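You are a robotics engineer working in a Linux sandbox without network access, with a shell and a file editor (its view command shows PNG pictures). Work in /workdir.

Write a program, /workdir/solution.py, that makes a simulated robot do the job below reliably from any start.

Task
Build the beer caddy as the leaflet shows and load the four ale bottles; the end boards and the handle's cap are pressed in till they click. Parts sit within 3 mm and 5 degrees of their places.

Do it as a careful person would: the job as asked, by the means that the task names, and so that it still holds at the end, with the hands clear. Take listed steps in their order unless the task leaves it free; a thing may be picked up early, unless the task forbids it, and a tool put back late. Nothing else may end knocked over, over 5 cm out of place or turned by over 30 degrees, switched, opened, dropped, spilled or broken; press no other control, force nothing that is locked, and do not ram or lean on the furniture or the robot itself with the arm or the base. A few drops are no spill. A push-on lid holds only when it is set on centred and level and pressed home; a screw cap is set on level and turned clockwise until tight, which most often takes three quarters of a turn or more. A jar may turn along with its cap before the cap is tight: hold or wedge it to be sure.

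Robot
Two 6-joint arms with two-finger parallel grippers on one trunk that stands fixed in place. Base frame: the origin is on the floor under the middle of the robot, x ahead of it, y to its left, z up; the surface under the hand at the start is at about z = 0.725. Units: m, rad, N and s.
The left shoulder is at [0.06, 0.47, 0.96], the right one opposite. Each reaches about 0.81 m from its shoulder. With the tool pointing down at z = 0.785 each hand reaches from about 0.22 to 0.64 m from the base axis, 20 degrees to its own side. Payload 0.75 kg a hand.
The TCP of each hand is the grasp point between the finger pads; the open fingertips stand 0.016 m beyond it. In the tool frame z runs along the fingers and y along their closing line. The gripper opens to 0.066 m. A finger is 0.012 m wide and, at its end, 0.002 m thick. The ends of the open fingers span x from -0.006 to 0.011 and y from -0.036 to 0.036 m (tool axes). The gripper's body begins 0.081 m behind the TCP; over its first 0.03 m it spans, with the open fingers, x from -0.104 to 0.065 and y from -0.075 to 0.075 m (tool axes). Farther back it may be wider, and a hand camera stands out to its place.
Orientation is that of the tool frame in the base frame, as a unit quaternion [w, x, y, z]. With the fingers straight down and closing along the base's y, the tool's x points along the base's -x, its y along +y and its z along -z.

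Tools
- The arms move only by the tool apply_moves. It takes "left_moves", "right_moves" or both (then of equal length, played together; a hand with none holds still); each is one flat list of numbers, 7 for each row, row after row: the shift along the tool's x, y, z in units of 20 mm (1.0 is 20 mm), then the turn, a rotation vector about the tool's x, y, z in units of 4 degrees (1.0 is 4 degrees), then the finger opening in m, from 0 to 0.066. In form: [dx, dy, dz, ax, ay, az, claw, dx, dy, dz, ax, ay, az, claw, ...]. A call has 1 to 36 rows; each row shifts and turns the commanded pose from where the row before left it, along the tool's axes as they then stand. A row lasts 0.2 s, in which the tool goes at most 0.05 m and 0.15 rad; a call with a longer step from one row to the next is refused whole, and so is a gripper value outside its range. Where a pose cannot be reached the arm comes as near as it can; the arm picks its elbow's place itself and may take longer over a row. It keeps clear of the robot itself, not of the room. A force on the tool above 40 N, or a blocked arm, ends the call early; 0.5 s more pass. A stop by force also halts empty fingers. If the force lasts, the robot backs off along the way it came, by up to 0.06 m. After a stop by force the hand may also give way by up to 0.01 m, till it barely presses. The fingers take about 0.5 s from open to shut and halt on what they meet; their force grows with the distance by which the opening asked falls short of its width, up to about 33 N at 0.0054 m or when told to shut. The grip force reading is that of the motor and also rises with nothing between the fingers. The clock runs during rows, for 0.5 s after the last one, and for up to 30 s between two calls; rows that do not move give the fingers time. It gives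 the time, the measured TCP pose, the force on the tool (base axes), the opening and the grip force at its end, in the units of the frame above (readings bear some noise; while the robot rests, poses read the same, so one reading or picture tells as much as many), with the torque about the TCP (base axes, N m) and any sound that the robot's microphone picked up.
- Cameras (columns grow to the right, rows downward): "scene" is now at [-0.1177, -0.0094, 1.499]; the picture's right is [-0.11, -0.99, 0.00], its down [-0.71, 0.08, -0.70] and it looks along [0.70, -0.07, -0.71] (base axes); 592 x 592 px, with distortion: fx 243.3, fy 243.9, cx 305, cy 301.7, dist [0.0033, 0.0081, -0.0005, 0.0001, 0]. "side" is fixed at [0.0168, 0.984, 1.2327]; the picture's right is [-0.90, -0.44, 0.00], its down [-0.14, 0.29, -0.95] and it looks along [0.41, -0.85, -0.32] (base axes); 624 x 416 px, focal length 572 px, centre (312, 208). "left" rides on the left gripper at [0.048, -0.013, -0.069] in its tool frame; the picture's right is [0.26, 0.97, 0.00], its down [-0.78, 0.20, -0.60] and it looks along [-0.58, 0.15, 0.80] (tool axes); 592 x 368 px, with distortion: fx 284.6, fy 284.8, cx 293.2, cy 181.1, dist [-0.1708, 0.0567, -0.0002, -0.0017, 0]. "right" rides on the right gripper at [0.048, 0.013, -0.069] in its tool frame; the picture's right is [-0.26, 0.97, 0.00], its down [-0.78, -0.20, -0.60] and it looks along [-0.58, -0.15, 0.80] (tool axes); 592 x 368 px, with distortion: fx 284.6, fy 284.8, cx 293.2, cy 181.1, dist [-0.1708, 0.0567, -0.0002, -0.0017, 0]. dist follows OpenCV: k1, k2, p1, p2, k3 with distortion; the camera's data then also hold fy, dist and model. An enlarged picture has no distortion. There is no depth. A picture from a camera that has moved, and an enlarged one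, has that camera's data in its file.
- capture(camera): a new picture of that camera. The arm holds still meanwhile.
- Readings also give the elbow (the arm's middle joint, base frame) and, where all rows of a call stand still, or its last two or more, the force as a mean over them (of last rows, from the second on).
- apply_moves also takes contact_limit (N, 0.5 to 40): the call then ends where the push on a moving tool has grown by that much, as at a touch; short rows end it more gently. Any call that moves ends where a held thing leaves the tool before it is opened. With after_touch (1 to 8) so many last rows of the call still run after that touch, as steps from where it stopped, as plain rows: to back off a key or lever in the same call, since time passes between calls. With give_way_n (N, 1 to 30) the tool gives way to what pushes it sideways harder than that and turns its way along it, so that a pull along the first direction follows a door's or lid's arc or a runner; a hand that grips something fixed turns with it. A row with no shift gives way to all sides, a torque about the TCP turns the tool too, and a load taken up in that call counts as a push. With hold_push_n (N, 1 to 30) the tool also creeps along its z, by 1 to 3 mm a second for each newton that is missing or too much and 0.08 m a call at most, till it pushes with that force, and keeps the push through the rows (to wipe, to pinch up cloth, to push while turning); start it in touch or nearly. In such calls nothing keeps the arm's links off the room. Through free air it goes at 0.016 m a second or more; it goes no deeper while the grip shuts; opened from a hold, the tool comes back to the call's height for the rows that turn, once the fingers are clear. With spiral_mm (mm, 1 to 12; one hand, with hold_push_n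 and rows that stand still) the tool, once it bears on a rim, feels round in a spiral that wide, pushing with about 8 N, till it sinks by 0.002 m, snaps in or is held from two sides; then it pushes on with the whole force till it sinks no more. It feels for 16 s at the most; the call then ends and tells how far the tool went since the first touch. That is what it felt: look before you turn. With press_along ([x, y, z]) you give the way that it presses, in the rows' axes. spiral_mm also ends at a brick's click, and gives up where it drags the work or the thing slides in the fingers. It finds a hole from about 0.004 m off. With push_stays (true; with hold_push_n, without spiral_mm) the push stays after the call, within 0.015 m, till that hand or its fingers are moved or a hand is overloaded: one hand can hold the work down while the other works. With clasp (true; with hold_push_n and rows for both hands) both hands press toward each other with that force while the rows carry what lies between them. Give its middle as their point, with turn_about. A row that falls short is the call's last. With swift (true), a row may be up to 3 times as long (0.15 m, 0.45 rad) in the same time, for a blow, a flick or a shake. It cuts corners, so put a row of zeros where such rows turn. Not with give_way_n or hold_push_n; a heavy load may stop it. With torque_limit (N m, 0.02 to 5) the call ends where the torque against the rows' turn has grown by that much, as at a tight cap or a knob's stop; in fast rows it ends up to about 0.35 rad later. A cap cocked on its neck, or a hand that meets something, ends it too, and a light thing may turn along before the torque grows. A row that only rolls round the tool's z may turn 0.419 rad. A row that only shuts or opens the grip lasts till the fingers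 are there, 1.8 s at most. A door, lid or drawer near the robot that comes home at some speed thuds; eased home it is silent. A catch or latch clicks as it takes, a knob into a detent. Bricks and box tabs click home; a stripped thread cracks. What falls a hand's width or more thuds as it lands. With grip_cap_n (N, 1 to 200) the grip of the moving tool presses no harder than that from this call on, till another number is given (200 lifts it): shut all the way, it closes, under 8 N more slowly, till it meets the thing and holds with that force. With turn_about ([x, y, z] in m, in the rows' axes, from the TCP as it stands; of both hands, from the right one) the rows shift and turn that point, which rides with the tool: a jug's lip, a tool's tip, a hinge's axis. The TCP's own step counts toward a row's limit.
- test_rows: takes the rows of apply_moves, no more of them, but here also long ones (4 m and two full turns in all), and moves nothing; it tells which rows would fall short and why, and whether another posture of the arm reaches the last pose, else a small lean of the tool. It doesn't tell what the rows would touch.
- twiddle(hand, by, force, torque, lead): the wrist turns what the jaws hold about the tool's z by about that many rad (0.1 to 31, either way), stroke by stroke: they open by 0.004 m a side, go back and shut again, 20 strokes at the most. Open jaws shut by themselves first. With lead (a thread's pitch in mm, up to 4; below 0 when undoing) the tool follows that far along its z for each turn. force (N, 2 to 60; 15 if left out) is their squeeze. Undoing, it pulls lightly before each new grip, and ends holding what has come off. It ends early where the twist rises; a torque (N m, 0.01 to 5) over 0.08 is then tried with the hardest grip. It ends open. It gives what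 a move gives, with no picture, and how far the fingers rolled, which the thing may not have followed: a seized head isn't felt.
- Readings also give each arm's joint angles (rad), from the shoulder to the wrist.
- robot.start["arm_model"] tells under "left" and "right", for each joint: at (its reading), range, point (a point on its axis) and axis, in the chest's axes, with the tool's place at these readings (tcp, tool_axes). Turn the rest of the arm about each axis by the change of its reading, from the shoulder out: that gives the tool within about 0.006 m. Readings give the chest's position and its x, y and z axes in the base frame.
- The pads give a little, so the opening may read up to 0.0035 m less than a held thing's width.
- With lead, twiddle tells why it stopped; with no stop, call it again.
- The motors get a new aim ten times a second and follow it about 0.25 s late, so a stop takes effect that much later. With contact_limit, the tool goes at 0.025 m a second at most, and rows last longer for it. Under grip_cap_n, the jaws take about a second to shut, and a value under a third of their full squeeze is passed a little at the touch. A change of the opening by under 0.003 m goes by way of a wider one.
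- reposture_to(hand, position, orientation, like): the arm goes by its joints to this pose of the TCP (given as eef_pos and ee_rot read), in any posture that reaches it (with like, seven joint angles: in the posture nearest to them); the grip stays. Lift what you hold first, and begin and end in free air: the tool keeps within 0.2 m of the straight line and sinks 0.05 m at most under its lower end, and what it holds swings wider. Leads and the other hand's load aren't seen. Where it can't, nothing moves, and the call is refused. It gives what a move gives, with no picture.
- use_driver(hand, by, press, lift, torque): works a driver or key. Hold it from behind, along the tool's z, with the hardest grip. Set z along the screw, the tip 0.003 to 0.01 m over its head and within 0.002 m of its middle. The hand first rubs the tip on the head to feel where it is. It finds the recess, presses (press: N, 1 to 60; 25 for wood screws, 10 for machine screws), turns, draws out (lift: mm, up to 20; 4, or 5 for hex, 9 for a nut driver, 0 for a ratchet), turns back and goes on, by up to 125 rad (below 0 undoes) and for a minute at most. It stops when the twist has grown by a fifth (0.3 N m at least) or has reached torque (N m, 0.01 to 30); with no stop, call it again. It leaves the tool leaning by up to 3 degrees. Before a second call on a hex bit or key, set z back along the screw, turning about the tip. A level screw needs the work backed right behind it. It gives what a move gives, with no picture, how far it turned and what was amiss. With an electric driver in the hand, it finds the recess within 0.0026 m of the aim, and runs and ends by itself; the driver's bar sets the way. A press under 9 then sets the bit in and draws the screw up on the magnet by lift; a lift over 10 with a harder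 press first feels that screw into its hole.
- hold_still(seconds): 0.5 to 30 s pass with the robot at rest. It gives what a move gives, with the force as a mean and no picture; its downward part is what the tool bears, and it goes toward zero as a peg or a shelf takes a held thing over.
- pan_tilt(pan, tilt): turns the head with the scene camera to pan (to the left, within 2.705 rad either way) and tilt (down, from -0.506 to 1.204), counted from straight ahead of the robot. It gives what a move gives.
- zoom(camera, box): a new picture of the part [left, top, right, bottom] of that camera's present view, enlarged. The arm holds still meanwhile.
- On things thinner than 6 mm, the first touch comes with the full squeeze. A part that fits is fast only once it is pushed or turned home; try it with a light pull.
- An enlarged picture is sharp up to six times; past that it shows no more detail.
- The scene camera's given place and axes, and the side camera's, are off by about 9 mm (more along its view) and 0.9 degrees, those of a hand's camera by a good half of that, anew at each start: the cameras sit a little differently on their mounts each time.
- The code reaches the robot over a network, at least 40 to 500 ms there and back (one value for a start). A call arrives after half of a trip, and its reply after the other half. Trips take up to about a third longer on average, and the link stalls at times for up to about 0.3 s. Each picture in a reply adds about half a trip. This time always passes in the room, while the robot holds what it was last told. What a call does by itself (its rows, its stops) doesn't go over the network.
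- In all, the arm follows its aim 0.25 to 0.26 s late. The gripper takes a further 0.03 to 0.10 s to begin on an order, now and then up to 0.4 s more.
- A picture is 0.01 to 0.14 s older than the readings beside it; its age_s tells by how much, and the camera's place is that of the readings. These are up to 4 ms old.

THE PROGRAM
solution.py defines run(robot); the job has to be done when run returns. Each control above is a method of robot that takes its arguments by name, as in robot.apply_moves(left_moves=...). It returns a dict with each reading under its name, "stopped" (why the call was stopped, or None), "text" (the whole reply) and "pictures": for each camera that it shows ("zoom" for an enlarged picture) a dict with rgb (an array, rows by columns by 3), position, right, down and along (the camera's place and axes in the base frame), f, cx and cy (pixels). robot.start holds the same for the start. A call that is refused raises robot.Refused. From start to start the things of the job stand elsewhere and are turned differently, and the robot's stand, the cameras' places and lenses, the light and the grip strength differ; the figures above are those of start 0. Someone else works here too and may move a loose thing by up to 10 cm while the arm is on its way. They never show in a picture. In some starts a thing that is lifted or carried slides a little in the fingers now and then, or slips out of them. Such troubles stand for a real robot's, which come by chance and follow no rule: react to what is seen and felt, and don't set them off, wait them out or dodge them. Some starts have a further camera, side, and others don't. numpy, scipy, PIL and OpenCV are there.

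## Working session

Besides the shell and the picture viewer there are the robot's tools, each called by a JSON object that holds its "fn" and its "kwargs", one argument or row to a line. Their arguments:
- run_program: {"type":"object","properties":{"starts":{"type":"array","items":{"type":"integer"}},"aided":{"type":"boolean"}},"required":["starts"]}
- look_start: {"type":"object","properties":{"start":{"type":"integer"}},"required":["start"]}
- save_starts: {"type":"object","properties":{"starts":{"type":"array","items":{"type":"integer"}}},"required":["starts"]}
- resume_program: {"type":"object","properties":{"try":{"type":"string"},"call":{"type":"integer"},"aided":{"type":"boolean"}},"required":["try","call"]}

Start 0 reads:
time_s: 0.0
left_eef_pos: [0.3363, 0.108, 1.0404]
left_ee_rot: [-0.007, 0.002, 1.0, 0.009]
left_ft_force: [0.1, 0.3, -0.6]
left_wrist_torque: [0.04, -0.01, -0.03]
left_gripper_width: 0.0661
left_grasp_force: 0.2
left_joint angles: [0.918, 0.356, 0.0, 1.148, 0.0, 1.66, 0.913]
left_elbow: [0.1571, 0.3421, 1.2201]
right_eef_pos: [0.4051, -0.2846, 1.0032]
right_ee_rot: [-0.009, -0.002, 1.0, -0.005]
right_ft_force: [-0.8, -0.6, 0.4]
right_wrist_torque: [0.01, -0.04, 0.01]
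right_gripper_width: 0.0661
right_grasp_force: 0.1
right_joint angles: [0.494, 0.136, 0.0, 1.59, -0.002, 1.438, 0.489]
right_elbow: [0.1481, -0.4231, 1.2489]
chest position: [-0.0, -0.0001, 0.9598]
chest axes: [[1.0, 0.0, 0.0], [0.0, 1.0, 0.0], [0.0, 0.0, 1.0]]
head pan, tilt: [-0.105, 0.796]
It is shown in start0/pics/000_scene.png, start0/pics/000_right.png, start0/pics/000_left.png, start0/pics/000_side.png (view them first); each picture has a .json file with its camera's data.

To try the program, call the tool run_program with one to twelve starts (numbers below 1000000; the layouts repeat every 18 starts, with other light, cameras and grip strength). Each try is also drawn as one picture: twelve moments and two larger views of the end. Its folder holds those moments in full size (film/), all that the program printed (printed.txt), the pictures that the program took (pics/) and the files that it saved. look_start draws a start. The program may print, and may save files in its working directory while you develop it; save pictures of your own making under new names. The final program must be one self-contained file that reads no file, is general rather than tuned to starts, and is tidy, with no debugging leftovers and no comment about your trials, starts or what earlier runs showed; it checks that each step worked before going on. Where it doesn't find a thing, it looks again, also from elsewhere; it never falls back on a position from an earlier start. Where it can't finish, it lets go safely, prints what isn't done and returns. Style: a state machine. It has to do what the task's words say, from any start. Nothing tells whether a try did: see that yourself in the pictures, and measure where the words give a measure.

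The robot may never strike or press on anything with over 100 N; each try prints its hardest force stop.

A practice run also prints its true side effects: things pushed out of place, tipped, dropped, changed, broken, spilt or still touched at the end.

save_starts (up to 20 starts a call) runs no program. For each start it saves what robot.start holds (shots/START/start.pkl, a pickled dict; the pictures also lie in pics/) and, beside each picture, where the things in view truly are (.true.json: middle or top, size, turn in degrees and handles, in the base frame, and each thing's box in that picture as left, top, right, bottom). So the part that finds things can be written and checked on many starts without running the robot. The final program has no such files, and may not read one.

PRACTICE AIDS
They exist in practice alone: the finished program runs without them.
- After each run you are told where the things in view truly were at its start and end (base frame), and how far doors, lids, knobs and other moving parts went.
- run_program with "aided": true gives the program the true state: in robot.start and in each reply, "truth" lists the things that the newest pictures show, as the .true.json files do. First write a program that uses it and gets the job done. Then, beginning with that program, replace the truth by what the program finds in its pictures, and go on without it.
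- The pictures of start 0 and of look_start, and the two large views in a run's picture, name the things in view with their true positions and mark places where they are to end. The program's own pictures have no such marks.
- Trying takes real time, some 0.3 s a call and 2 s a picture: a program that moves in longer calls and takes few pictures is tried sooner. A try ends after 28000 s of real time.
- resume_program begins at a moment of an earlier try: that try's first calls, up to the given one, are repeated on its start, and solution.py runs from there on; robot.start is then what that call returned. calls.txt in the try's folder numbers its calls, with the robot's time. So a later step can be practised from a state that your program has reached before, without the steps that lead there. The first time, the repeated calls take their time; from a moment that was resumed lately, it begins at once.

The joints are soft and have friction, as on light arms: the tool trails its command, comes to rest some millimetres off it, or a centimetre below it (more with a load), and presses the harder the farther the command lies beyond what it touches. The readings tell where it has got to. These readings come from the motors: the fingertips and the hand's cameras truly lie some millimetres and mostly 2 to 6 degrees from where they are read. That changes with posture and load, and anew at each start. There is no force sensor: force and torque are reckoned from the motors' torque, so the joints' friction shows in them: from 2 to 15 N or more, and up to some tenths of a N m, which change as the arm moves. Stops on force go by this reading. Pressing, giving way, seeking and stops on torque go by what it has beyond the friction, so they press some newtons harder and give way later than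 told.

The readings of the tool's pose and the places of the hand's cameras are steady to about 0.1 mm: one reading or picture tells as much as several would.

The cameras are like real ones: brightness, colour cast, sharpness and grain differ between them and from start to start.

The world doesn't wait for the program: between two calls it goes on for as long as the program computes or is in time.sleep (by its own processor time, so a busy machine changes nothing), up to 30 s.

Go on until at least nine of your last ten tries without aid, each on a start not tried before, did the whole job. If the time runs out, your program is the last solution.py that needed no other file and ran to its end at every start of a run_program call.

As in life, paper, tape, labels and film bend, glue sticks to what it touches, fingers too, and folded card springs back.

```bash
cd /workdir; ls -laR . | head -50; cat start0/pics/*.json; nproc; free -g
```

```text
.:
total 16
drwxr-xr-x  4 agent agent 4096 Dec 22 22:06 .
drwxr-xr-x 22 root  root  4096 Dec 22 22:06 ..
drwxr-xr-x  2 agent agent 4096 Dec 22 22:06 pics
drwxr-xr-x  3 agent agent 4096 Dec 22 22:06 start0

./pics:
total 8
drwxr-xr-x 2 agent agent 4096 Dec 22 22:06 .
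drwxr-xr-x 4 agent agent 4096 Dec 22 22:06 ..

./start0:
total 12
drwxr-xr-x 3 agent agent 4096 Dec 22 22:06 .
drwxr-xr-x 4 agent agent 4096 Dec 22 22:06 ..
drwxr-xr-x 2 agent agent 4096 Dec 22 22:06 pics

./start0/pics:
total 1632
drwxr-xr-x 2 agent agent   4096 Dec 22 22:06 .
drwxr-xr-x 3 agent agent   4096 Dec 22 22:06 ..
-rw-r--r-- 1 agent agent    277 Jan  1  1970 000_left.json
-rw-r--r-- 1 agent agent 351706 Jan  1  1970 000_left.png
-rw-r--r-- 1 agent agent    280 Jan  1  1970 000_right.json
-rw-r--r-- 1 agent agent 351617 Jan  1  1970 000_right.png
-rw-r--r-- 1 agent agent    278 Jan  1  1970 000_scene.json
-rw-r--r-- 1 agent agent 488029 Jan  1  1970 000_scene.png
-rw-r--r-- 1 agent agent    196 Jan  1  1970 000_side.json
-rw-r--r-- 1 agent agent 446912 Jan  1  1970 000_side.png
{"position": [0.2896, 0.0944, 1.1111], "right": [-0.253, 0.9673, 0.0198], "down": [0.7844, 0.1931, 0.5895], "along": [0.5663, 0.1646, -0.8076], "f": 284.6, "cx": 293.2, "cy": 181.1, "fy": 284.8, "dist": [-0.1708, 0.0567, -0.0002, -0.0017, 0], "model": "radial", "age_s": 0.026}{"position": [0.3584, -0.2719, 1.0729], "right": [0.2514, 0.9677, -0.0165], "down": [0.787, -0.1945, 0.5855], "along": [0.5634, -0.1601, -0.8105], "f": 284.6, "cx": 293.2, "cy": 181.1, "fy": 284.8, "dist": [-0.1708, 0.0567, -0.0002, -0.0017, 0], "model": "radial", "age_s": 0.039}{"position": [-0.1177, -0.0094, 1.499], "right": [-0.1053, -0.9944, 0.0], "down": [-0.7106, 0.0753, -0.6995], "along": [0.6956, -0.0737, -0.7146], "f": 243.3, "cx": 305.0, "cy": 301.7, "fy": 243.9, "dist": [0.0033, 0.0081, -0.0005, 0.0001, 0], "model": "radial", "age_s": 0.043}{"position": [0.0168, 0.984, 1.2327], "right": [-0.8995, -0.4368, 0.0], "down": [-0.1394, 0.287, -0.9477], "along": [0.414, -0.8525, -0.3191], "f": 571.5, "cx": 312.0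, "cy": 208.0, "age_s": 0.075}2
               total        used        free      shared  buff/cache   available
Mem:               3           0           3           0           0           3
Swap:              0           0           0
```

View /workdir/start0/pics/000_scene.png

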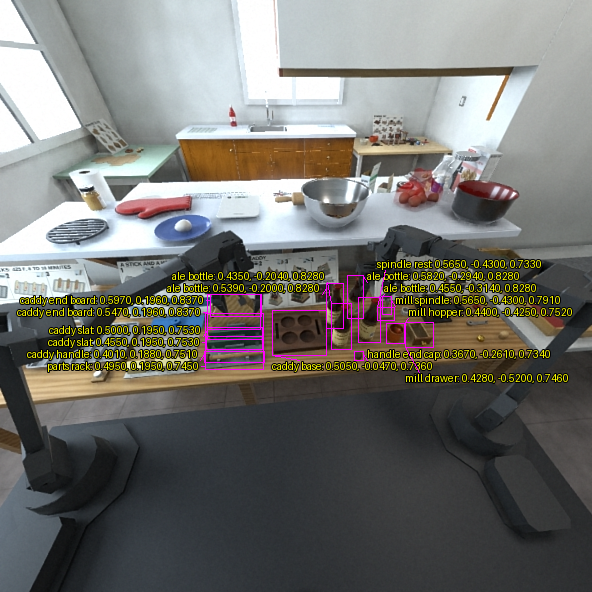

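View /workdir/start0/pics/000_right.png

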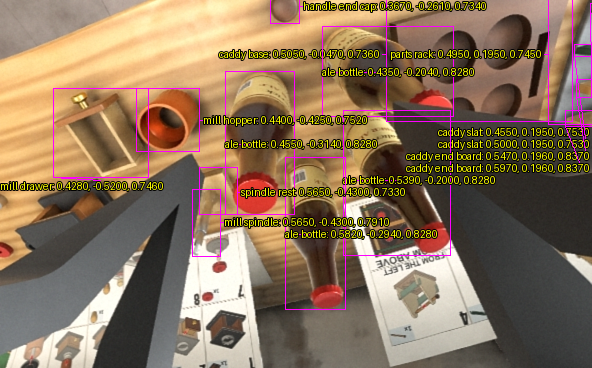

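View /workdir/start0/pics/000_left.png

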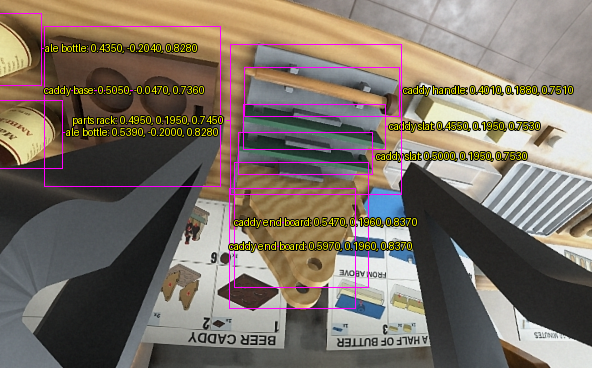

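View /workdir/start0/pics/000_side.png

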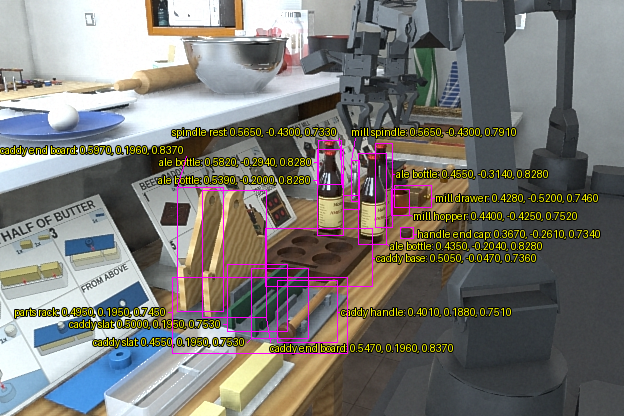

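{"fn": "save_starts", "kwargs": {
  "starts": [0,1,2,3,4,5,6,7,8,9,10,11,12,13,14,15,16,17]
}}

```text
shots/0: start.pkl, pics/000_scene.true.json, pics/000_right.true.json, pics/000_left.true.json, pics/000_side.true.json
shots/1: start.pkl, pics/000_scene.true.json, pics/000_right.true.json, pics/000_left.true.json, pics/000_side.true.json
shots/2: start.pkl, pics/000_scene.true.json, pics/000_right.true.json, pics/000_left.true.json, pics/000_side.true.json
shots/3: start.pkl, pics/000_scene.true.json, pics/000_right.true.json, pics/000_left.true.json, pics/000_side.true.json
shots/4: start.pkl, pics/000_scene.true.json, pics/000_right.true.json, pics/000_left.true.json, pics/000_side.true.json
shots/5: start.pkl, pics/000_scene.true.json, pics/000_right.true.json, pics/000_left.true.json, pics/000_side.true.json
shots/6: start.pkl, pics/000_scene.true.json, pics/000_right.true.json, pics/000_left.true.json, pics/000_side.true.json
shots/7: start.pkl, pics/000_scene.true.json, pics/000_right.true.json, pics/000_left.true.json, pics/000_side.true.json
shots/8: start.pkl, pics/000_scene.true.json, pics/000_right.true.json, pics/000_left.true.json, pics/000_side.true.json
shots/9: start.pkl, pics/000_scene.true.json, pics/000_right.true.json, pics/000_left.true.json, pics/000_side.true.json
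shots/10: start.pkl, pics/000_scene.true.json, pics/000_right.true.json, pics/000_left.true.json, pics/000_side.true.json
shots/11: start.pkl, pics/000_scene.true.json, pics/000_right.true.json, pics/000_left.true.json, pics/000_side.true.json
shots/12: start.pkl, pics/000_scene.true.json, pics/000_right.true.json, pics/000_left.true.json, pics/000_side.true.json
shots/13: start.pkl, pics/000_scene.true.json, pics/000_right.true.json, pics/000_left.true.json, pics/000_side.true.json
shots/14: start.pkl, pics/000_scene.true.json, pics/000_right.true.json, pics/000_left.true.json, pics/000_side.true.json
shots/15: start.pkl, pics/000_scene.true.json, pics/000_right.true.json, pics/000_left.true.json, pics/000_side.true.json
shots/16: start.pkl, pics/000_scene.true.json, pics/000_right.true.json, pics/000_left.true.json, pics/000_side.true.json
shots/17: start.pkl, pics/000_scene.true.json, pics/000_right.true.json, pics/000_left.true.json, pics/000_side.true.json
```

```bash
cd /workdir; cat shots/0/pics/000_scene.true.json; echo; python3 -c "
import pickle,numpy as np
d=pickle.load(open('shots/0/start.pkl','rb'))
for k,v in d.items():
    if k=='pictures':
        for c,p in v.items():
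            print(c,{a:(b if a!='rgb' else b.shape) for a,b in p.items()})
    else: print(k,repr(v))
"; python3 -c "import cv2,scipy,sys;print(cv2.__version__,scipy.__version__,sys.version)"; pip list 2>/dev/null
```

```text
{"time_s": 0.0, "things": [{"name": "caddy base", "centre": [0.505, -0.047, 0.736], "size": [0.2, 0.19, 0.022], "yaw": -89.0, "tilt": 0, "foot_top_z": [0.725, 0.747], "box": [272, 310, 326, 355]}, {"name": "caddy slat", "centre": [0.455, 0.195, 0.753], "size": [0.2, 0.008, 0.04], "yaw": -89.0, "tilt": 0, "foot_top_z": [0.733, 0.773], "box": [206, 336, 262, 349]}, {"name": "caddy slat", "centre": [0.5, 0.195, 0.753], "size": [0.2, 0.008, 0.04], "yaw": -89.0, "tilt": 0, "foot_top_z": [0.733, 0.773], "box": [207, 327, 262, 339]}, {"name": "caddy handle", "centre": [0.401, 0.188, 0.751], "size": [0.03, 0.03, 0.207], "yaw": 1.0, "tilt": 90, "foot_top_z": [0.733, 0.768], "box": [204, 351, 264, 362]}, {"name": "ale bottle", "centre": [0.435, -0.204, 0.828], "size": [0.06, 0.06, 0.206], "yaw": -90.0, "tilt": 0, "foot_top_z": [0.725, 0.931], "box": [331, 303, 351, 349]}, {"name": "ale bottle", "centre": [0.455, -0.314, 0.828], "size": [0.06, 0.06, 0.206], "yaw": -164.0, "tilt": 0, "foot_top_z": [0.725, 0.931], "box": [358, 297, 380, 342]}, {"name": "ale bottle", "centre": [0.539, -0.2, 0.828], "size": [0.06, 0.06, 0.206], "yaw": -94.0, "tilt": 0, "foot_top_z": [0.725, 0.931], "box": [326, 283, 343, 328]}, {"name": "ale bottle", "centre": [0.582, -0.294, 0.828], "size": [0.06, 0.06, 0.206], "yaw": -174.0, "tilt": 0, "foot_top_z": [0.725, 0.931], "box": [347, 275, 363, 318]}, {"name": "caddy end board", "centre": [0.547, 0.196, 0.837], "size": [0.012, 0.19, 0.208], "yaw": 1.0, "tilt": 0, "foot_top_z": [0.733, 0.941], "box": [207, 294, 260, 329]}, {"name": "caddy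 end board", "centre": [0.597, 0.196, 0.837], "size": [0.012, 0.19, 0.208], "yaw": 1.0, "tilt": 0, "foot_top_z": [0.733, 0.941], "box": [210, 294, 261, 316]}, {"name": "handle end cap", "centre": [0.367, -0.261, 0.734], "size": [0.03, 0.03, 0.019], "yaw": 41.0, "tilt": 0, "foot_top_z": [0.725, 0.744], "box": [354, 351, 363, 360]}, {"name": "mill hopper", "centre": [0.44, -0.425, 0.752], "size": [0.058, 0.058, 0.055], "yaw": -90.0, "tilt": 0, "foot_top_z": [0.725, 0.78], "box": [386, 323, 404, 343]}, {"name": "mill spindle", "centre": [0.565, -0.43, 0.791], "size": [0.024, 0.024, 0.121], "yaw": -90.0, "tilt": 0, "foot_top_z": [0.731, 0.852], "box": [382, 296, 391, 314]}, {"name": "spindle rest", "centre": [0.565, -0.43, 0.733], "size": [0.06, 0.06, 0.016], "yaw": -90.0, "tilt": 0, "foot_top_z": [0.725, 0.741], "box": [377, 307, 394, 320]}, {"name": "parts rack", "centre": [0.495, 0.195, 0.745], "size": [0.2, 0.25, 0.04], "yaw": -89.0, "tilt": 0, "foot_top_z": [0.725, 0.765], "box": [205, 313, 263, 369]}, {"name": "mill drawer", "centre": [0.428, -0.52, 0.746], "size": [0.07, 0.103, 0.042], "yaw": -90.0, "tilt": 0, "foot_top_z": [0.725, 0.767], "box": [405, 322, 433, 347]}]}
stopped None
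text 'time_s: 0.0\nleft_eef_pos: [0.3363, 0.108, 1.0404]\nleft_ee_rot: [-0.007, 0.002, 1.0, 0.009]\nleft_ft_force: [0.1, 0.3, -0.6]\nleft_wrist_torque: [0.04, -0.01, -0.03]\nleft_gripper_width: 0.0661\nleft_grasp_force: 0.2\nleft_joint angles: [0.918, 0.356, 0.0, 1.148, 0.0, 1.66, 0.913]\nleft_elbow: [0.1571, 0.3421, 1.2201]\nright_eef_pos: [0.4051, -0.2846, 1.0032]\nright_ee_rot: [-0.009, -0.002, 1.0, -0.005]\nright_ft_force: [-0.8, -0.6, 0.4]\nright_wrist_torque: [0.01, -0.04, 0.01]\nright_gripper_width: 0.0661\nright_grasp_force: 0.1\nright_joint angles: [0.494, 0.136, 0.0, 1.59, -0.002, 1.438, 0.489]\nright_elbow: [0.1481, -0.4231, 1.2489]\nchest position: [-0.0, -0.0001, 0.9598]\nchest axes: [[1.0, 0.0, 0.0], [0.0, 1.0, 0.0], [0.0, 0.0, 1.0]]\nhead pan, tilt: [-0.105, 0.796]'
time_s 0.0
left_eef_pos [0.3363, 0.108, 1.0404]
left_ee_rot [-0.007, 0.002, 1.0, 0.009]
left_ft_force [0.1, 0.3, -0.6]
left_wrist_torque [0.04, -0.01, -0.03]
left_gripper_width 0.0661
left_grasp_force 0.2
left_joint angles [0.918, 0.356, 0.0, 1.148, 0.0, 1.66, 0.913]
left_elbow [0.1571, 0.3421, 1.2201]
right_eef_pos [0.4051, -0.2846, 1.0032]
right_ee_rot [-0.009, -0.002, 1.0, -0.005]
right_ft_force [-0.8, -0.6, 0.4]
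right_wrist_torque [0.01, -0.04, 0.01]
right_gripper_width 0.0661
right_grasp_force 0.1
right_joint angles [0.494, 0.136, 0.0, 1.59, -0.002, 1.438, 0.489]
right_elbow [0.1481, -0.4231, 1.2489]
chest position [-0.0, -0.0001, 0.9598]
chest axes [[1.0, 0.0, 0.0], [0.0, 1.0, 0.0], [0.0, 0.0, 1.0]]
head pan, tilt [-0.105, 0.796]
scene {'position': array([-0.1177, -0.0094,  1.499 ]), 'right': array([-0.1053, -0.9944,  0.    ]), 'down': array([-0.7106,  0.0753, -0.6995]), 'along': array([ 0.6956, -0.0737, -0.7146]), 'f': 243.3, 'cx': 305.0, 'cy': 301.7, 'fy': 243.9, 'dist': array([ 0.0033,  0.0081, -0.0005,  0.0001,  0.    ]), 'model': 'radial', 'age_s': 0.043, 'rgb': (592, 592, 3)}
right {'position': array([ 0.3584, -0.2719,  1.0729]), 'right': array([ 0.2514,  0.9677, -0.0165]), 'down': array([ 0.787 , -0.1945,  0.5855]), 'along': array([ 0.5634, -0.1601, -0.8105]), 'f': 284.6, 'cx': 293.2, 'cy': 181.1, 'fy': 284.8, 'dist': array([-0.1708,  0.0567, -0.0002, -0.0017,  0.    ]), 'model': 'radial', 'age_s': 0.039, 'rgb': (368, 592, 3)}
left {'position': array([0.2896, 0.0944, 1.1111]), 'right': array([-0.253 ,  0.9673,  0.0198]), 'down': array([0.7844, 0.1931, 0.5895]), 'along': array([ 0.5663,  0.1646, -0.8076]), 'f': 284.6, 'cx': 293.2, 'cy': 181.1, 'fy': 284.8, 'dist': array([-0.1708,  0.0567, -0.0002, -0.0017,  0.    ]), 'model': 'radial', 'age_s': 0.026, 'rgb': (368, 592, 3)}
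side {'position': array([0.0168, 0.984 , 1.2327]), 'right': array([-0.8995, -0.4368,  0.    ]), 'down': array([-0.1394,  0.287 , -0.9477]), 'along': array([ 0.414 , -0.8525, -0.3191]), 'f': 571.5, 'cx': 312.0, 'cy': 208.0, 'age_s': 0.075, 'rgb': (416, 624, 3)}
arm_model {'left': {'at': [0.91839, 0.35675, 0.0, 1.14825, 0.00052, 1.65981, 0.91351], 'range': [[-3.05433, 3.05433], [-1.81514, 1.22173], [0.0, 0.0], [0.03491, 3.10669], [-3.05433, 3.05433], [-1.8326, 2.19911], [-3.05433, 3.05433]], 'point': [[0.06, 0.47, -0.048], [0.06, 0.47, 0.0], [0.06, 0.47, 0.0], [0.1575, 0.3424, 0.2603], [0.2786, 0.1838, 0.2735], [0.3392, 0.1045, 0.28], [0.3377, 0.1064, 0.1753]], 'axis': [[0.0, 0.0, -1.0], [0.7946, 0.6071, 0.0], [0.0, 0.0, 0.0], [0.7946, 0.6071, 0.0], [-0.6058, 0.7929, -0.0658], [0.7947, 0.6071, -0.0005], [0.0145, -0.0181, 0.9997]], 'slides': [False, False, False, False, False, False, False], 'tcp': [0.3364, 0.1081, 0.0803], 'tool_axes': [[-0.9999, 0.0041, 0.0138], [0.0043, 0.9998, 0.018], [-0.0137, 0.0181, -0.9997]]}, 'right': {'at': [0.49375, 0.13596, 0.0, 1.58999, -0.00122, 1.43745, 0.48939], 'range': [[-3.05433, 3.05433], [-1.81514, 1.22173], [0.0, 0.0], [0.03491, 3.10669], [-3.05433, 3.05433], [-1.8326, 2.19911], [-3.05433, 3.05433]], 'point': [[0.06, -0.47, -0.048], [0.06, -0.47, 0.0], [0.06, -0.47, 0.0], [0.1478, -0.4228, 0.2892], [0.3218, -0.3291, 0.2582], [0.4088, -0.2823, 0.2428], [0.4068, -0.2835, 0.138]], 'axis': [[0.0, 0.0, 1.0], [-0.4739, 0.8806, 0.0], [0.0, 0.0, 0.0], [-0.4739, 0.8806, 0.0], [0.87, 0.4682, -0.1546], [-0.4741, 0.8805, -0.0012], [-0.0187, -0.0114, -0.9998]], 'slides': [False, False, False, False, False, False, False], 'tcp': [0.4051, -0.2846, 0.0431], 'tool_axes': [[-0.9998, -0.0036, 0.018], [-0.0038, 0.9999, -0.0113], [-0.0179, -0.0114, -0.9998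]]}}
4.12.0 1.16.1 3.13.15 (main, Aug  5 2026, 12:25:43) [GCC 15.3.0]
```

```bash
cd /workdir; python3 -c "
import pickle,numpy as np,json
for s in range(18):
    d=pickle.load(open(f'shots/{s}/start.pkl','rb'))
    t=json.load(open(f'shots/{s}/pics/000_scene.true.json'))
    print('==',s,list(d['pictures']),d['left_eef_pos'],d['right_eef_pos'],d['chest position'],d['head pan, tilt'], d['pictures']['scene']['f'], d['pictures']['left']['f'])
    o=[]
    for x in t['things']:
        if any(k in x['name'] for k in ['caddy','ale','cap','rack']): print('  ',x['name'],x['centre'],x['size'],x['yaw'])
        else: o.append((x['name'],x['centre'][:2]))
    print('   other',o)
"
python3 -c "
from PIL import Image
W=Image.new('RGB',(6*330,3*240))
for s in range(18):
    im=Image.open(f'/workdir/shots/{s}/pics/000_scene.png').crop((130,190,460,430))
    W.paste(im,((s%6)*330,(s//6)*240))
W.save('/workdir/pics/all_scene.png')
"
```

```text
== 0 ['scene', 'right', 'left', 'side'] [0.3363, 0.108, 1.0404] [0.4051, -0.2846, 1.0032] [-0.0, -0.0001, 0.9598] [-0.105, 0.796] 243.3 284.6
   caddy base [0.505, -0.047, 0.736] [0.2, 0.19, 0.022] -89.0
   caddy slat [0.455, 0.195, 0.753] [0.2, 0.008, 0.04] -89.0
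   caddy slat [0.5, 0.195, 0.753] [0.2, 0.008, 0.04] -89.0
   caddy handle [0.401, 0.188, 0.751] [0.03, 0.03, 0.207] 1.0
   ale bottle [0.435, -0.204, 0.828] [0.06, 0.06, 0.206] -90.0
   ale bottle [0.455, -0.314, 0.828] [0.06, 0.06, 0.206] -164.0
   ale bottle [0.539, -0.2, 0.828] [0.06, 0.06, 0.206] -94.0
   ale bottle [0.582, -0.294, 0.828] [0.06, 0.06, 0.206] -174.0
   caddy end board [0.547, 0.196, 0.837] [0.012, 0.19, 0.208] 1.0
   caddy end board [0.597, 0.196, 0.837] [0.012, 0.19, 0.208] 1.0
   handle end cap [0.367, -0.261, 0.734] [0.03, 0.03, 0.019] 41.0
   parts rack [0.495, 0.195, 0.745] [0.2, 0.25, 0.04] -89.0
   other [('mill hopper', [0.44, -0.425]), ('mill spindle', [0.565, -0.43]), ('spindle rest', [0.565, -0.43]), ('mill drawer', [0.428, -0.52])]Traceback (most recent call last):
  File "<string>", line 6, in <module>
    print('==',s,list(d['pictures']),d['left_eef_pos'],d['right_eef_pos'],d['chest position'],d['head pan, tilt'], d['pictures']['scene']['f'], d['pictures']['left']['f'])
                                                                                              ~^^^^^^^^^^^^^^^^^^
KeyError: 'head pan, tilt'
```

View /workdir/pics/all_scene.png

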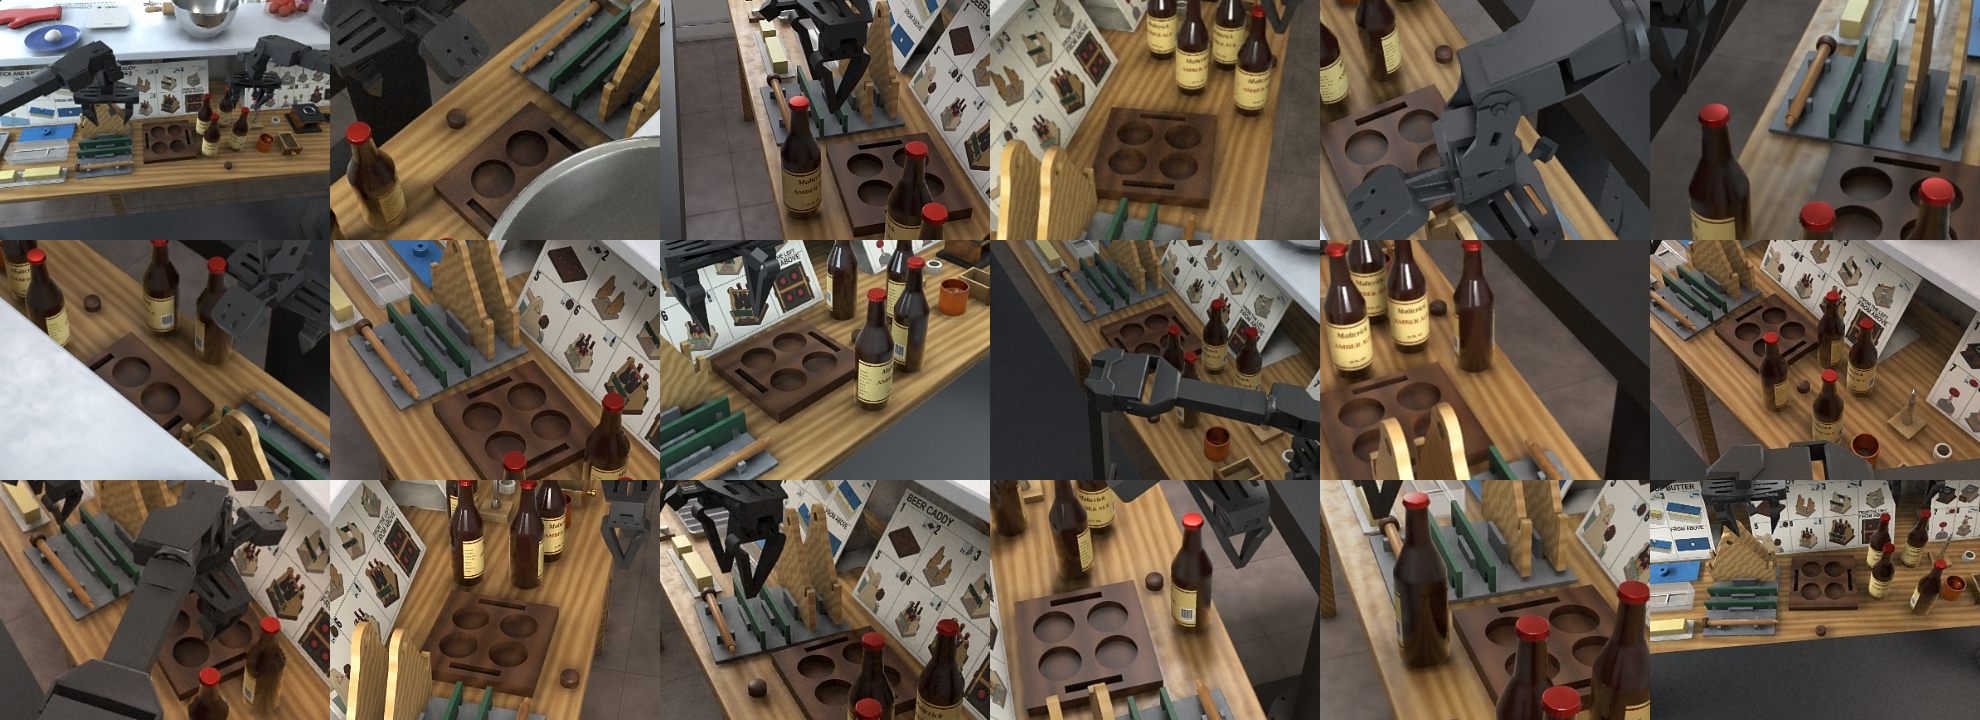

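```bash
cd /workdir; python3 -c "
import pickle,numpy as np,json,glob
for s in range(18):
    d=pickle.load(open(f'shots/{s}/start.pkl','rb'))
    th={}
    for f in glob.glob(f'shots/{s}/pics/*.true.json'):
        for x in json.load(open(f))['things']: th[(x['name'],tuple(x['centre']))]=x
    sc=d['pictures']['scene']
    print('==',s,len(d['pictures']),d['left_eef_pos'],d['right_eef_pos'],d['chest position'],d.get('head pan, tilt'), sc['f'],sc['rgb'].shape[:2],sc['position'], d['pictures']['left']['f'],d['pictures']['left']['rgb'].shape[:2])
    o=[]
    line=''
    for k in sorted(th):
        x=th[k]
        if any(k in x['name'] for k in ['base','ale','cap','rack','caddy handle']): line+=' %s(%.0f,%.0f%s)'%(x['name'].split()[-1][:4],x['centre'][0]*1e3,x['centre'][1]*1e3,'' if 'ale' in x['name'] or 'cap' in x['name'] else ',z%.0f,%.0f'%(x['centre'][2]*1e3,x['yaw']))
    print(line)
"

```

```text
== 0 4 [0.3363, 0.108, 1.0404] [0.4051, -0.2846, 1.0032] [-0.0, -0.0001, 0.9598] [-0.105, 0.796] 243.3 (592, 592) [-0.1177 -0.0094  1.499 ] 284.6 (368, 592)
 bott(435,-204) bott(455,-314) bott(539,-200) bott(582,-294) base(505,-47,z736,-89) hand(401,188,z751,1) cap(367,-261) rack(495,195,z745,-89)
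== 1 4 [0.2821, 0.0658, 1.0499] [0.372, -0.1894, 1.0004] [-0.0, 0.0001, 0.96] None 645.8 (592, 592) [ 0.742  -0.4146  1.5554] 284.6 (368, 592)
 bott(353,-253) bott(358,-348) bott(481,-371) bott(529,-279) base(474,-84,z736,-90) hand(328,148,z751,2) cap(316,-79) rack(423,157,z745,-88)
== 2 4 [0.3197, 0.1519, 1.017] [0.3573, -0.2161, 1.0529] [0.0, 0.0001, 0.96] None 561.7 (592, 592) [ 0.2326 -0.7193  1.3577] 284.6 (368, 592)
 bott(354,-67) bott(454,-312) bott(475,-204) bott(555,-315) base(514,-49,z736,-91) hand(369,193,z751,1) cap(379,-216) rack(464,200,z745,-89)
== 3 4 [0.2801, 0.0739, 1.0563] [0.3785, -0.1745, 0.974] [-0.0, -0.0001, 0.96] None 576.8 (592, 592) [0.2659 0.6764 1.3852] 284.6 (368, 592)
 bott(315,-154) bott(378,-288) bott(431,-189) bott(515,-294) base(448,15,z736,-84) hand(359,249,z751,0) cap(294,-305)
== 4 4 [0.4224, 0.3943, 0.9833] [0.2829, -0.0534, 1.0571] [-0.0001, -0.0001, 0.96] None 649.2 (592, 592) [0.575  0.6231 1.4989] 284.6 (368, 592)
 bott(253,-228) bott(364,-76) bott(449,-171) bott(459,-63) base(413,104,z736,-92) hand(290,336,z751,2) cap(268,-51) rack(385,344,z745,-88)
== 5 4 [0.3765, 0.18, 1.0007] [0.3199, -0.1498, 1.0247] [-0.0002, 0.0001, 0.9599] None 806.9 (592, 592) [ 0.5356 -0.648   1.3586] 284.6 (368, 592)
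 bott(301,-283) bott(313,-98) bott(437,-202) bott(525,-149) base(476,16,z736,-89) hand(318,234,z751,-1) cap(341,-173) rack(413,238,z745,-90)
== 6 4 [0.3786, 0.1757, 0.9928] [0.3323, -0.1182, 0.9782] [-0.0001, 0.0002, 0.96] None 806.9 (592, 592) [0.9401 0.5411 1.7564] 284.6 (368, 592)
 bott(296,-5) bott(313,-107) bott(419,-332) bott(467,-211) base(471,-29,z736,-94) hand(335,196,z751,0) cap(364,-226) rack(430,202,z745,-90)
== 7 4 [0.2678, 0.1101, 1.0709] [0.3047, -0.7359, 0.9817] [0.0001, -0.0001, 0.9599] None 785.0 (592, 592) [ 0.0752 -0.717   1.671 ] 284.6 (368, 592)
 bott(391,-219) bott(479,-319) bott(549,-206) bott(599,-333) base(513,-34,z736,-91) hand(403,191,z751,1) cap(472,-182) rack(498,198,z745,-89) base(550,-645,z766,-90)
== 8 4 [0.3462, 0.0667, 0.9771] [0.3415, -0.2409, 1.0656] [0.0, -0.0001, 0.96] None 569.7 (592, 592) [-0.1544  0.3805  1.353 ] 284.6 (368, 592)
 bott(311,-149) bott(335,-266) bott(441,-367) bott(534,-301) base(469,-106,z736,-91) hand(344,143,z751,-3) cap(445,-258) rack(439,143,z745,-93)
== 9 4 [0.4019, 0.2612, 0.9811] [0.3486, -0.6891, 1.0158] [-0.0001, 0.0, 0.96] None 806.9 (592, 592) [-0.2474 -1.2533  2.1235] 284.6 (368, 592)
 bott(383,-216) bott(394,-127) bott(522,-99) bott(539,-215) base(432,51,z736,0) hand(342,295,z751,0) cap(314,-174) rack(437,300,z745,-90) base(500,-545,z766,-90)
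== 10 4 [0.3358, 0.1114, 1.0316] [0.3273, -0.1309, 1.0006] [0.0001, -0.0, 0.9601] None 646.2 (592, 592) [0.6153 0.6599 1.3163] 284.6 (368, 592)
 bott(319,-83) bott(394,-167) bott(428,-274) bott(494,-140) base(471,22,z736,-88) hand(330,235,z751,2) cap(321,-244) rack(425,243,z745,-88)
== 11 4 [0.3147, 0.1619, 1.0529] [0.3552, -0.6818, 1.0459] [-0.0001, -0.0003, 0.9599] None 520.4 (592, 592) [ 0.0035 -0.6562  1.6517] 284.6 (368, 592)
 bott(401,-96) bott(420,-239) bott(565,-191) bott(570,-88) base(515,65,z736,-90) hand(376,287,z751,3) cap(469,-108) rack(470,297,z745,-87) base(550,-545,z766,-90)
== 12 4 [0.2844, 0.0529, 1.0651] [0.3606, -0.2112, 1.0412] [0.0001, 0.0, 0.96] None 806.9 (592, 592) [ 0.0218 -0.7478  1.8684] 284.6 (368, 592)
 bott(309,-114) bott(368,-239) bott(489,-211) bott(582,-345) base(477,-53,z736,-94) hand(327,182,z751,4) cap(353,-327) rack(422,193,z745,-86)
== 13 4 [0.2798, 0.0765, 1.0688] [0.4233, -0.2721, 1.0097] [0.0, 0.0, 0.96] None 806.9 (592, 592) [0.2359 0.8592 1.5847] 284.6 (368, 592)
 bott(438,-362) bott(460,-273) bott(564,-258) bott(610,-396) base(483,-89,z736,-91) hand(392,145,z751,0) cap(341,-33)
== 14 4 [0.3361, 0.1082, 1.0163] [0.3593, -0.213, 1.0494] [-0.0001, -0.0001, 0.9602] None 584.8 (592, 592) [ 0.21   -0.7343  1.3411] 284.6 (368, 592)
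 bott(445,-347) bott(510,-246) bott(607,-264) bott(637,-387) base(563,-87,z736,-92) hand(423,145,z751,-5) cap(424,-42) rack(518,142,z745,-95)
== 15 4 [0.3721, 0.1892, 1.0246] [0.3494, -0.6861, 0.9623] [-0.0001, 0.0001, 0.96] None 647.7 (592, 592) [0.5703 0.6684 1.4773] 284.6 (368, 592)
 bott(363,56) bott(453,-203) bott(511,-106) bott(602,-245) base(529,62,z736,-92) hand(389,287,z751,1) cap(396,-33) rack(484,295,z745,-89) base(550,-545,z766,-90)
== 16 4 [0.4867, 0.337, 0.9701] [0.2831, -0.0518, 1.0616] [0.0, -0.0001, 0.96] None 806.9 (592, 592) [ 0.1992 -0.5701  1.3049] 284.6 (368, 592)
 bott(371,167) bott(390,-179) bott(403,-88) bott(506,-66) base(515,115,z736,-90) hand(391,355,z751,-2) cap(363,15) rack(486,357,z745,-92)
== 17 4 [0.3419, 0.0888, 1.0412] [0.4441, -0.2708, 1.002] [0.0001, 0.0001, 0.96] [-0.094, 0.979] 302.2 (592, 592) [-0.1293 -0.0074  1.4836] 284.6 (368, 592)
 bott(299,-322) bott(361,-212) bott(468,-224) bott(471,-334) base(411,-49,z736,85) hand(286,192,z751,-4) cap(248,-29) rack(381,190,z745,-94)
```

{"fn": "look_start", "kwargs": {
  "start": 8
}}

```text
time_s: 0.0
left_eef_pos: [0.3462, 0.0667, 0.9771]
left_ee_rot: [-0.006, 0.002, 1.0, 0.01]
left_ft_force: [0.5, 0.6, 0.2]
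left_wrist_torque: [0.02, 0.02, 0.0]
left_gripper_width: 0.066
left_grasp_force: 0.0
left_joint angles: [0.953, 0.515, 0.0, 1.105, 0.0, 1.545, 0.948]
left_elbow: [0.1749, 0.3069, 1.1919]
right_eef_pos: [0.3415, -0.2409, 1.0656]
right_ee_rot: [-0.008, -0.002, 1.0, -0.007]
right_ft_force: [-0.2, 0.1, 0.3]
right_wrist_torque: [-0.03, 0.01, 0.0]
right_gripper_width: 0.066
right_grasp_force: 0.1
right_joint angles: [0.684, 0.026, 0.0, 1.522, 0.0, 1.616, 0.679]
right_elbow: [0.112, -0.4279, 1.2581]
chest position: [0.0, -0.0001, 0.96]
chest axes: [[1.0, 0.0004, 0.0], [-0.0004, 1.0, 0.0], [0.0, 0.0, 1.0]]
pictures: runs/002_start8/pics/000_scene.png, runs/002_start8/pics/000_right.png, runs/002_start8/pics/000_left.png, runs/002_start8/pics/000_side.png
```

View /workdir/runs/002_start8/pics/000_scene.png

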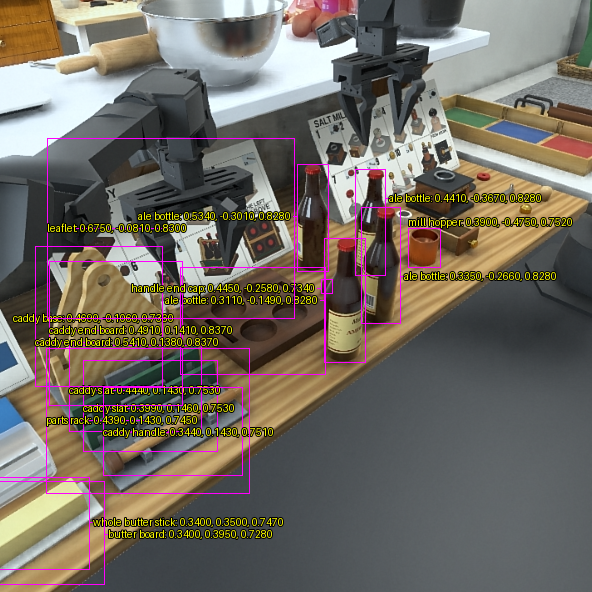

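```bash
cd /workdir; python3 -c "
from PIL import Image
W=Image.new('RGB',(3*592,2*592))
for i,s in enumerate([2,7,11,14,9,17]):
    im=Image.open(f'/workdir/shots/{s}/pics/000_scene.png')
    W.paste(im,((i%3)*592,(i//3)*592))
W.save('/workdir/pics/all_scene2.png')
"
```

```text
(no output)
```

View /workdir/pics/all_scene2.png

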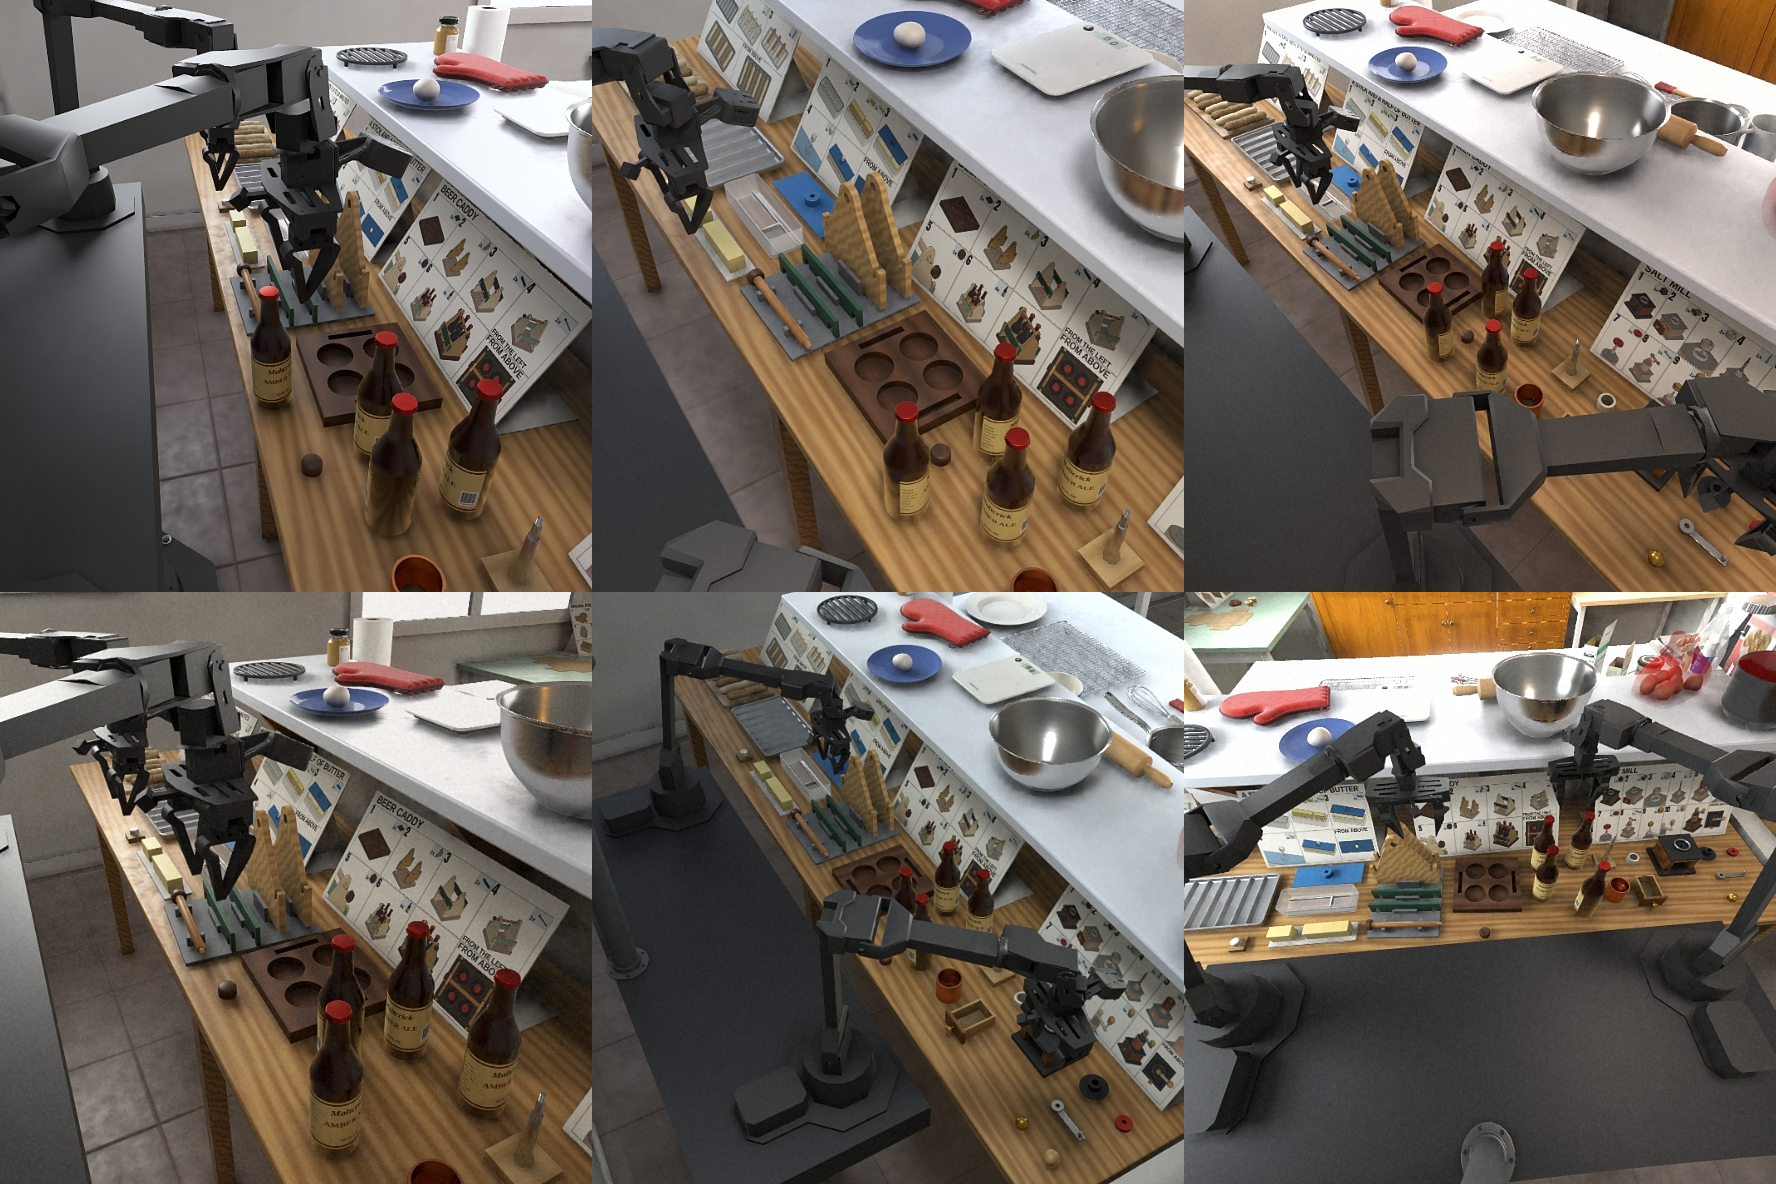

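```bash
cd /workdir; cat > solution.py <<'EOF'
def run(robot):
    for box in ([310,160,550,430],[330,180,450,300],[400,230,540,370],[310,250,430,370],[390,310,510,430],[230,160,340,320],[140,240,280,370],[225,300,395,450],[320,430,380,480]):
        r=robot.zoom(camera="scene",box=box)
        print(r["text"])
EOF
```

```text
(no output)
```

{"fn": "run_program", "kwargs": {
  "starts": [7],
  "aided": true
}}

```text
start 7: the program ran to its end; ended at 1 s after 9 calls; force stops 0; side effects: none; picture: runs/003_start7/film.png
truly, at the start (base frame, m): caddy base middle [0.513, -0.034, 0.736], turned -91.0 degrees; caddy slat middle [0.458, 0.198, 0.753], turned -89.0 degrees; caddy slat middle [0.503, 0.198, 0.753], turned -89.0 degrees; caddy handle middle [0.403, 0.191, 0.751], turned 1.0 degrees; ale bottle middle [0.391, -0.219, 0.828], turned 72.0 degrees; ale bottle middle [0.479, -0.319, 0.828], turned -75.0 degrees; ale bottle middle [0.549, -0.206, 0.828], turned 41.0 degrees; ale bottle middle [0.599, -0.333, 0.828], turned -80.0 degrees; caddy end board middle [0.55, 0.199, 0.837], turned 1.0 degrees; caddy end board middle [0.6, 0.2, 0.837], turned 1.0 degrees; handle end cap middle [0.472, -0.182, 0.734], turned 79.0 degrees; salt mill base middle [0.55, -0.645, 0.766], turned -90.0 degrees; mill drawer middle [0.428, -0.52, 0.746], turned -90.0 degrees; mill hopper middle [0.44, -0.425, 0.752], turned -90.0 degrees; burr ring middle [0.565, -0.525, 0.735], turned -90.0 degrees; parts rack middle [0.498, 0.198, 0.745], turned -89.0 degrees
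truly, at the end (base frame, m): caddy base middle [0.513, -0.034, 0.736], turned -91.0 degrees; caddy slat middle [0.458, 0.198, 0.753], turned -89.0 degrees; caddy slat middle [0.503, 0.198, 0.753], turned -89.0 degrees; caddy handle middle [0.403, 0.191, 0.751], turned 1.0 degrees; ale bottle middle [0.391, -0.219, 0.828], turned 72.0 degrees; ale bottle middle [0.479, -0.319, 0.828], turned -75.0 degrees; ale bottle middle [0.549, -0.206, 0.828], turned 41.0 degrees; ale bottle middle [0.599, -0.333, 0.828], turned -80.0 degrees; caddy end board middle [0.55, 0.199, 0.837], turned 1.0 degrees; caddy end board middle [0.6, 0.2, 0.837], turned 1.0 degrees; handle end cap middle [0.472, -0.182, 0.734], turned 79.0 degrees; salt mill base middle [0.55, -0.645, 0.766], turned -90.0 degrees; mill drawer middle [0.428, -0.52, 0.746], turned -90.0 degrees; mill hopper middle [0.44, -0.425, 0.752], turned -90.0 degrees; burr ring middle [0.565, -0.525, 0.735], turned -90.0 degrees; parts rack middle [0.498, 0.198, 0.745], turned -89.0 degrees
2.20 times; it has an f, cx and cy of its own
4.93 times; it has an f, cx and cy of its own
4.23 times; it has an f, cx and cy of its own
4.93 times; it has an f, cx and cy of its own
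4.94 times; it has an f, cx and cy of its own
3.71 times; it has an f, cx and cy of its own
4.23 times; it has an f, cx and cy of its own
3.48 times; it has an f, cx and cy of its own
9.87 times; it has an f, cx and cy of its own
```

```bash
cd /workdir; ls -R runs/003_start7; cat runs/003_start7/calls.txt; mkdir -p tools; cat > tools/mont.py <<'EOF'
import sys
from PIL import Image, ImageDraw
out=sys.argv[1]; cols=int(sys.argv[2]); sc=float(sys.argv[3]); fs=sys.argv[4:]
ims=[Image.open(f).convert('RGB') for f in fs]
ims=[i.resize((int(i.width*sc),int(i.height*sc)),Image.LANCZOS) for i in ims]
w=max(i.width for i in ims);h=max(i.height for i in ims)
W=Image.new('RGB',(cols*w,((len(ims)+cols-1)//cols)*h))
d=ImageDraw.Draw(W)
for k,i in enumerate(ims):
    W.paste(i,((k%cols)*w,(k//cols)*h)); d.text(((k%cols)*w+2,(k//cols)*h+2),fs[k].split('/')[-1][:-4],fill=(0,255,255))
W.save(out)
EOF
python3 tools/mont.py pics/m.png 3 1 $(ls runs/003_start7/pics/*zoom*.png)
```

```text
runs/003_start7:
calls.txt
film
film.png
pics
printed.txt
solution.py

runs/003_start7/film:
00_0s.png
01_0s.png
02_0s.png
03_0s.png
04_0s.png
05_0s.png
06_1s.png
07_1s.png
08_1s.png
09_1s.png
10_1s.png
11_1s.png

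runs/003_start7/pics:
000_left.json
000_left.png
000_right.json
000_right.png
000_scene.json
000_scene.png
000_side.json
000_side.png
001_zoom.json
001_zoom.png
002_zoom.json
002_zoom.png
003_zoom.json
003_zoom.png
004_zoom.json
004_zoom.png
005_zoom.json
005_zoom.png
006_zoom.json
006_zoom.png
007_zoom.json
007_zoom.png
008_zoom.json
008_zoom.png
009_zoom.json
009_zoom.png
1 0.1 s zoom
2 0.1 s zoom
3 0.2 s zoom
4 0.3 s zoom
5 0.4 s zoom
6 0.5 s zoom
7 0.6 s zoom
8 0.7 s zoom
9 0.8 s zoom
```

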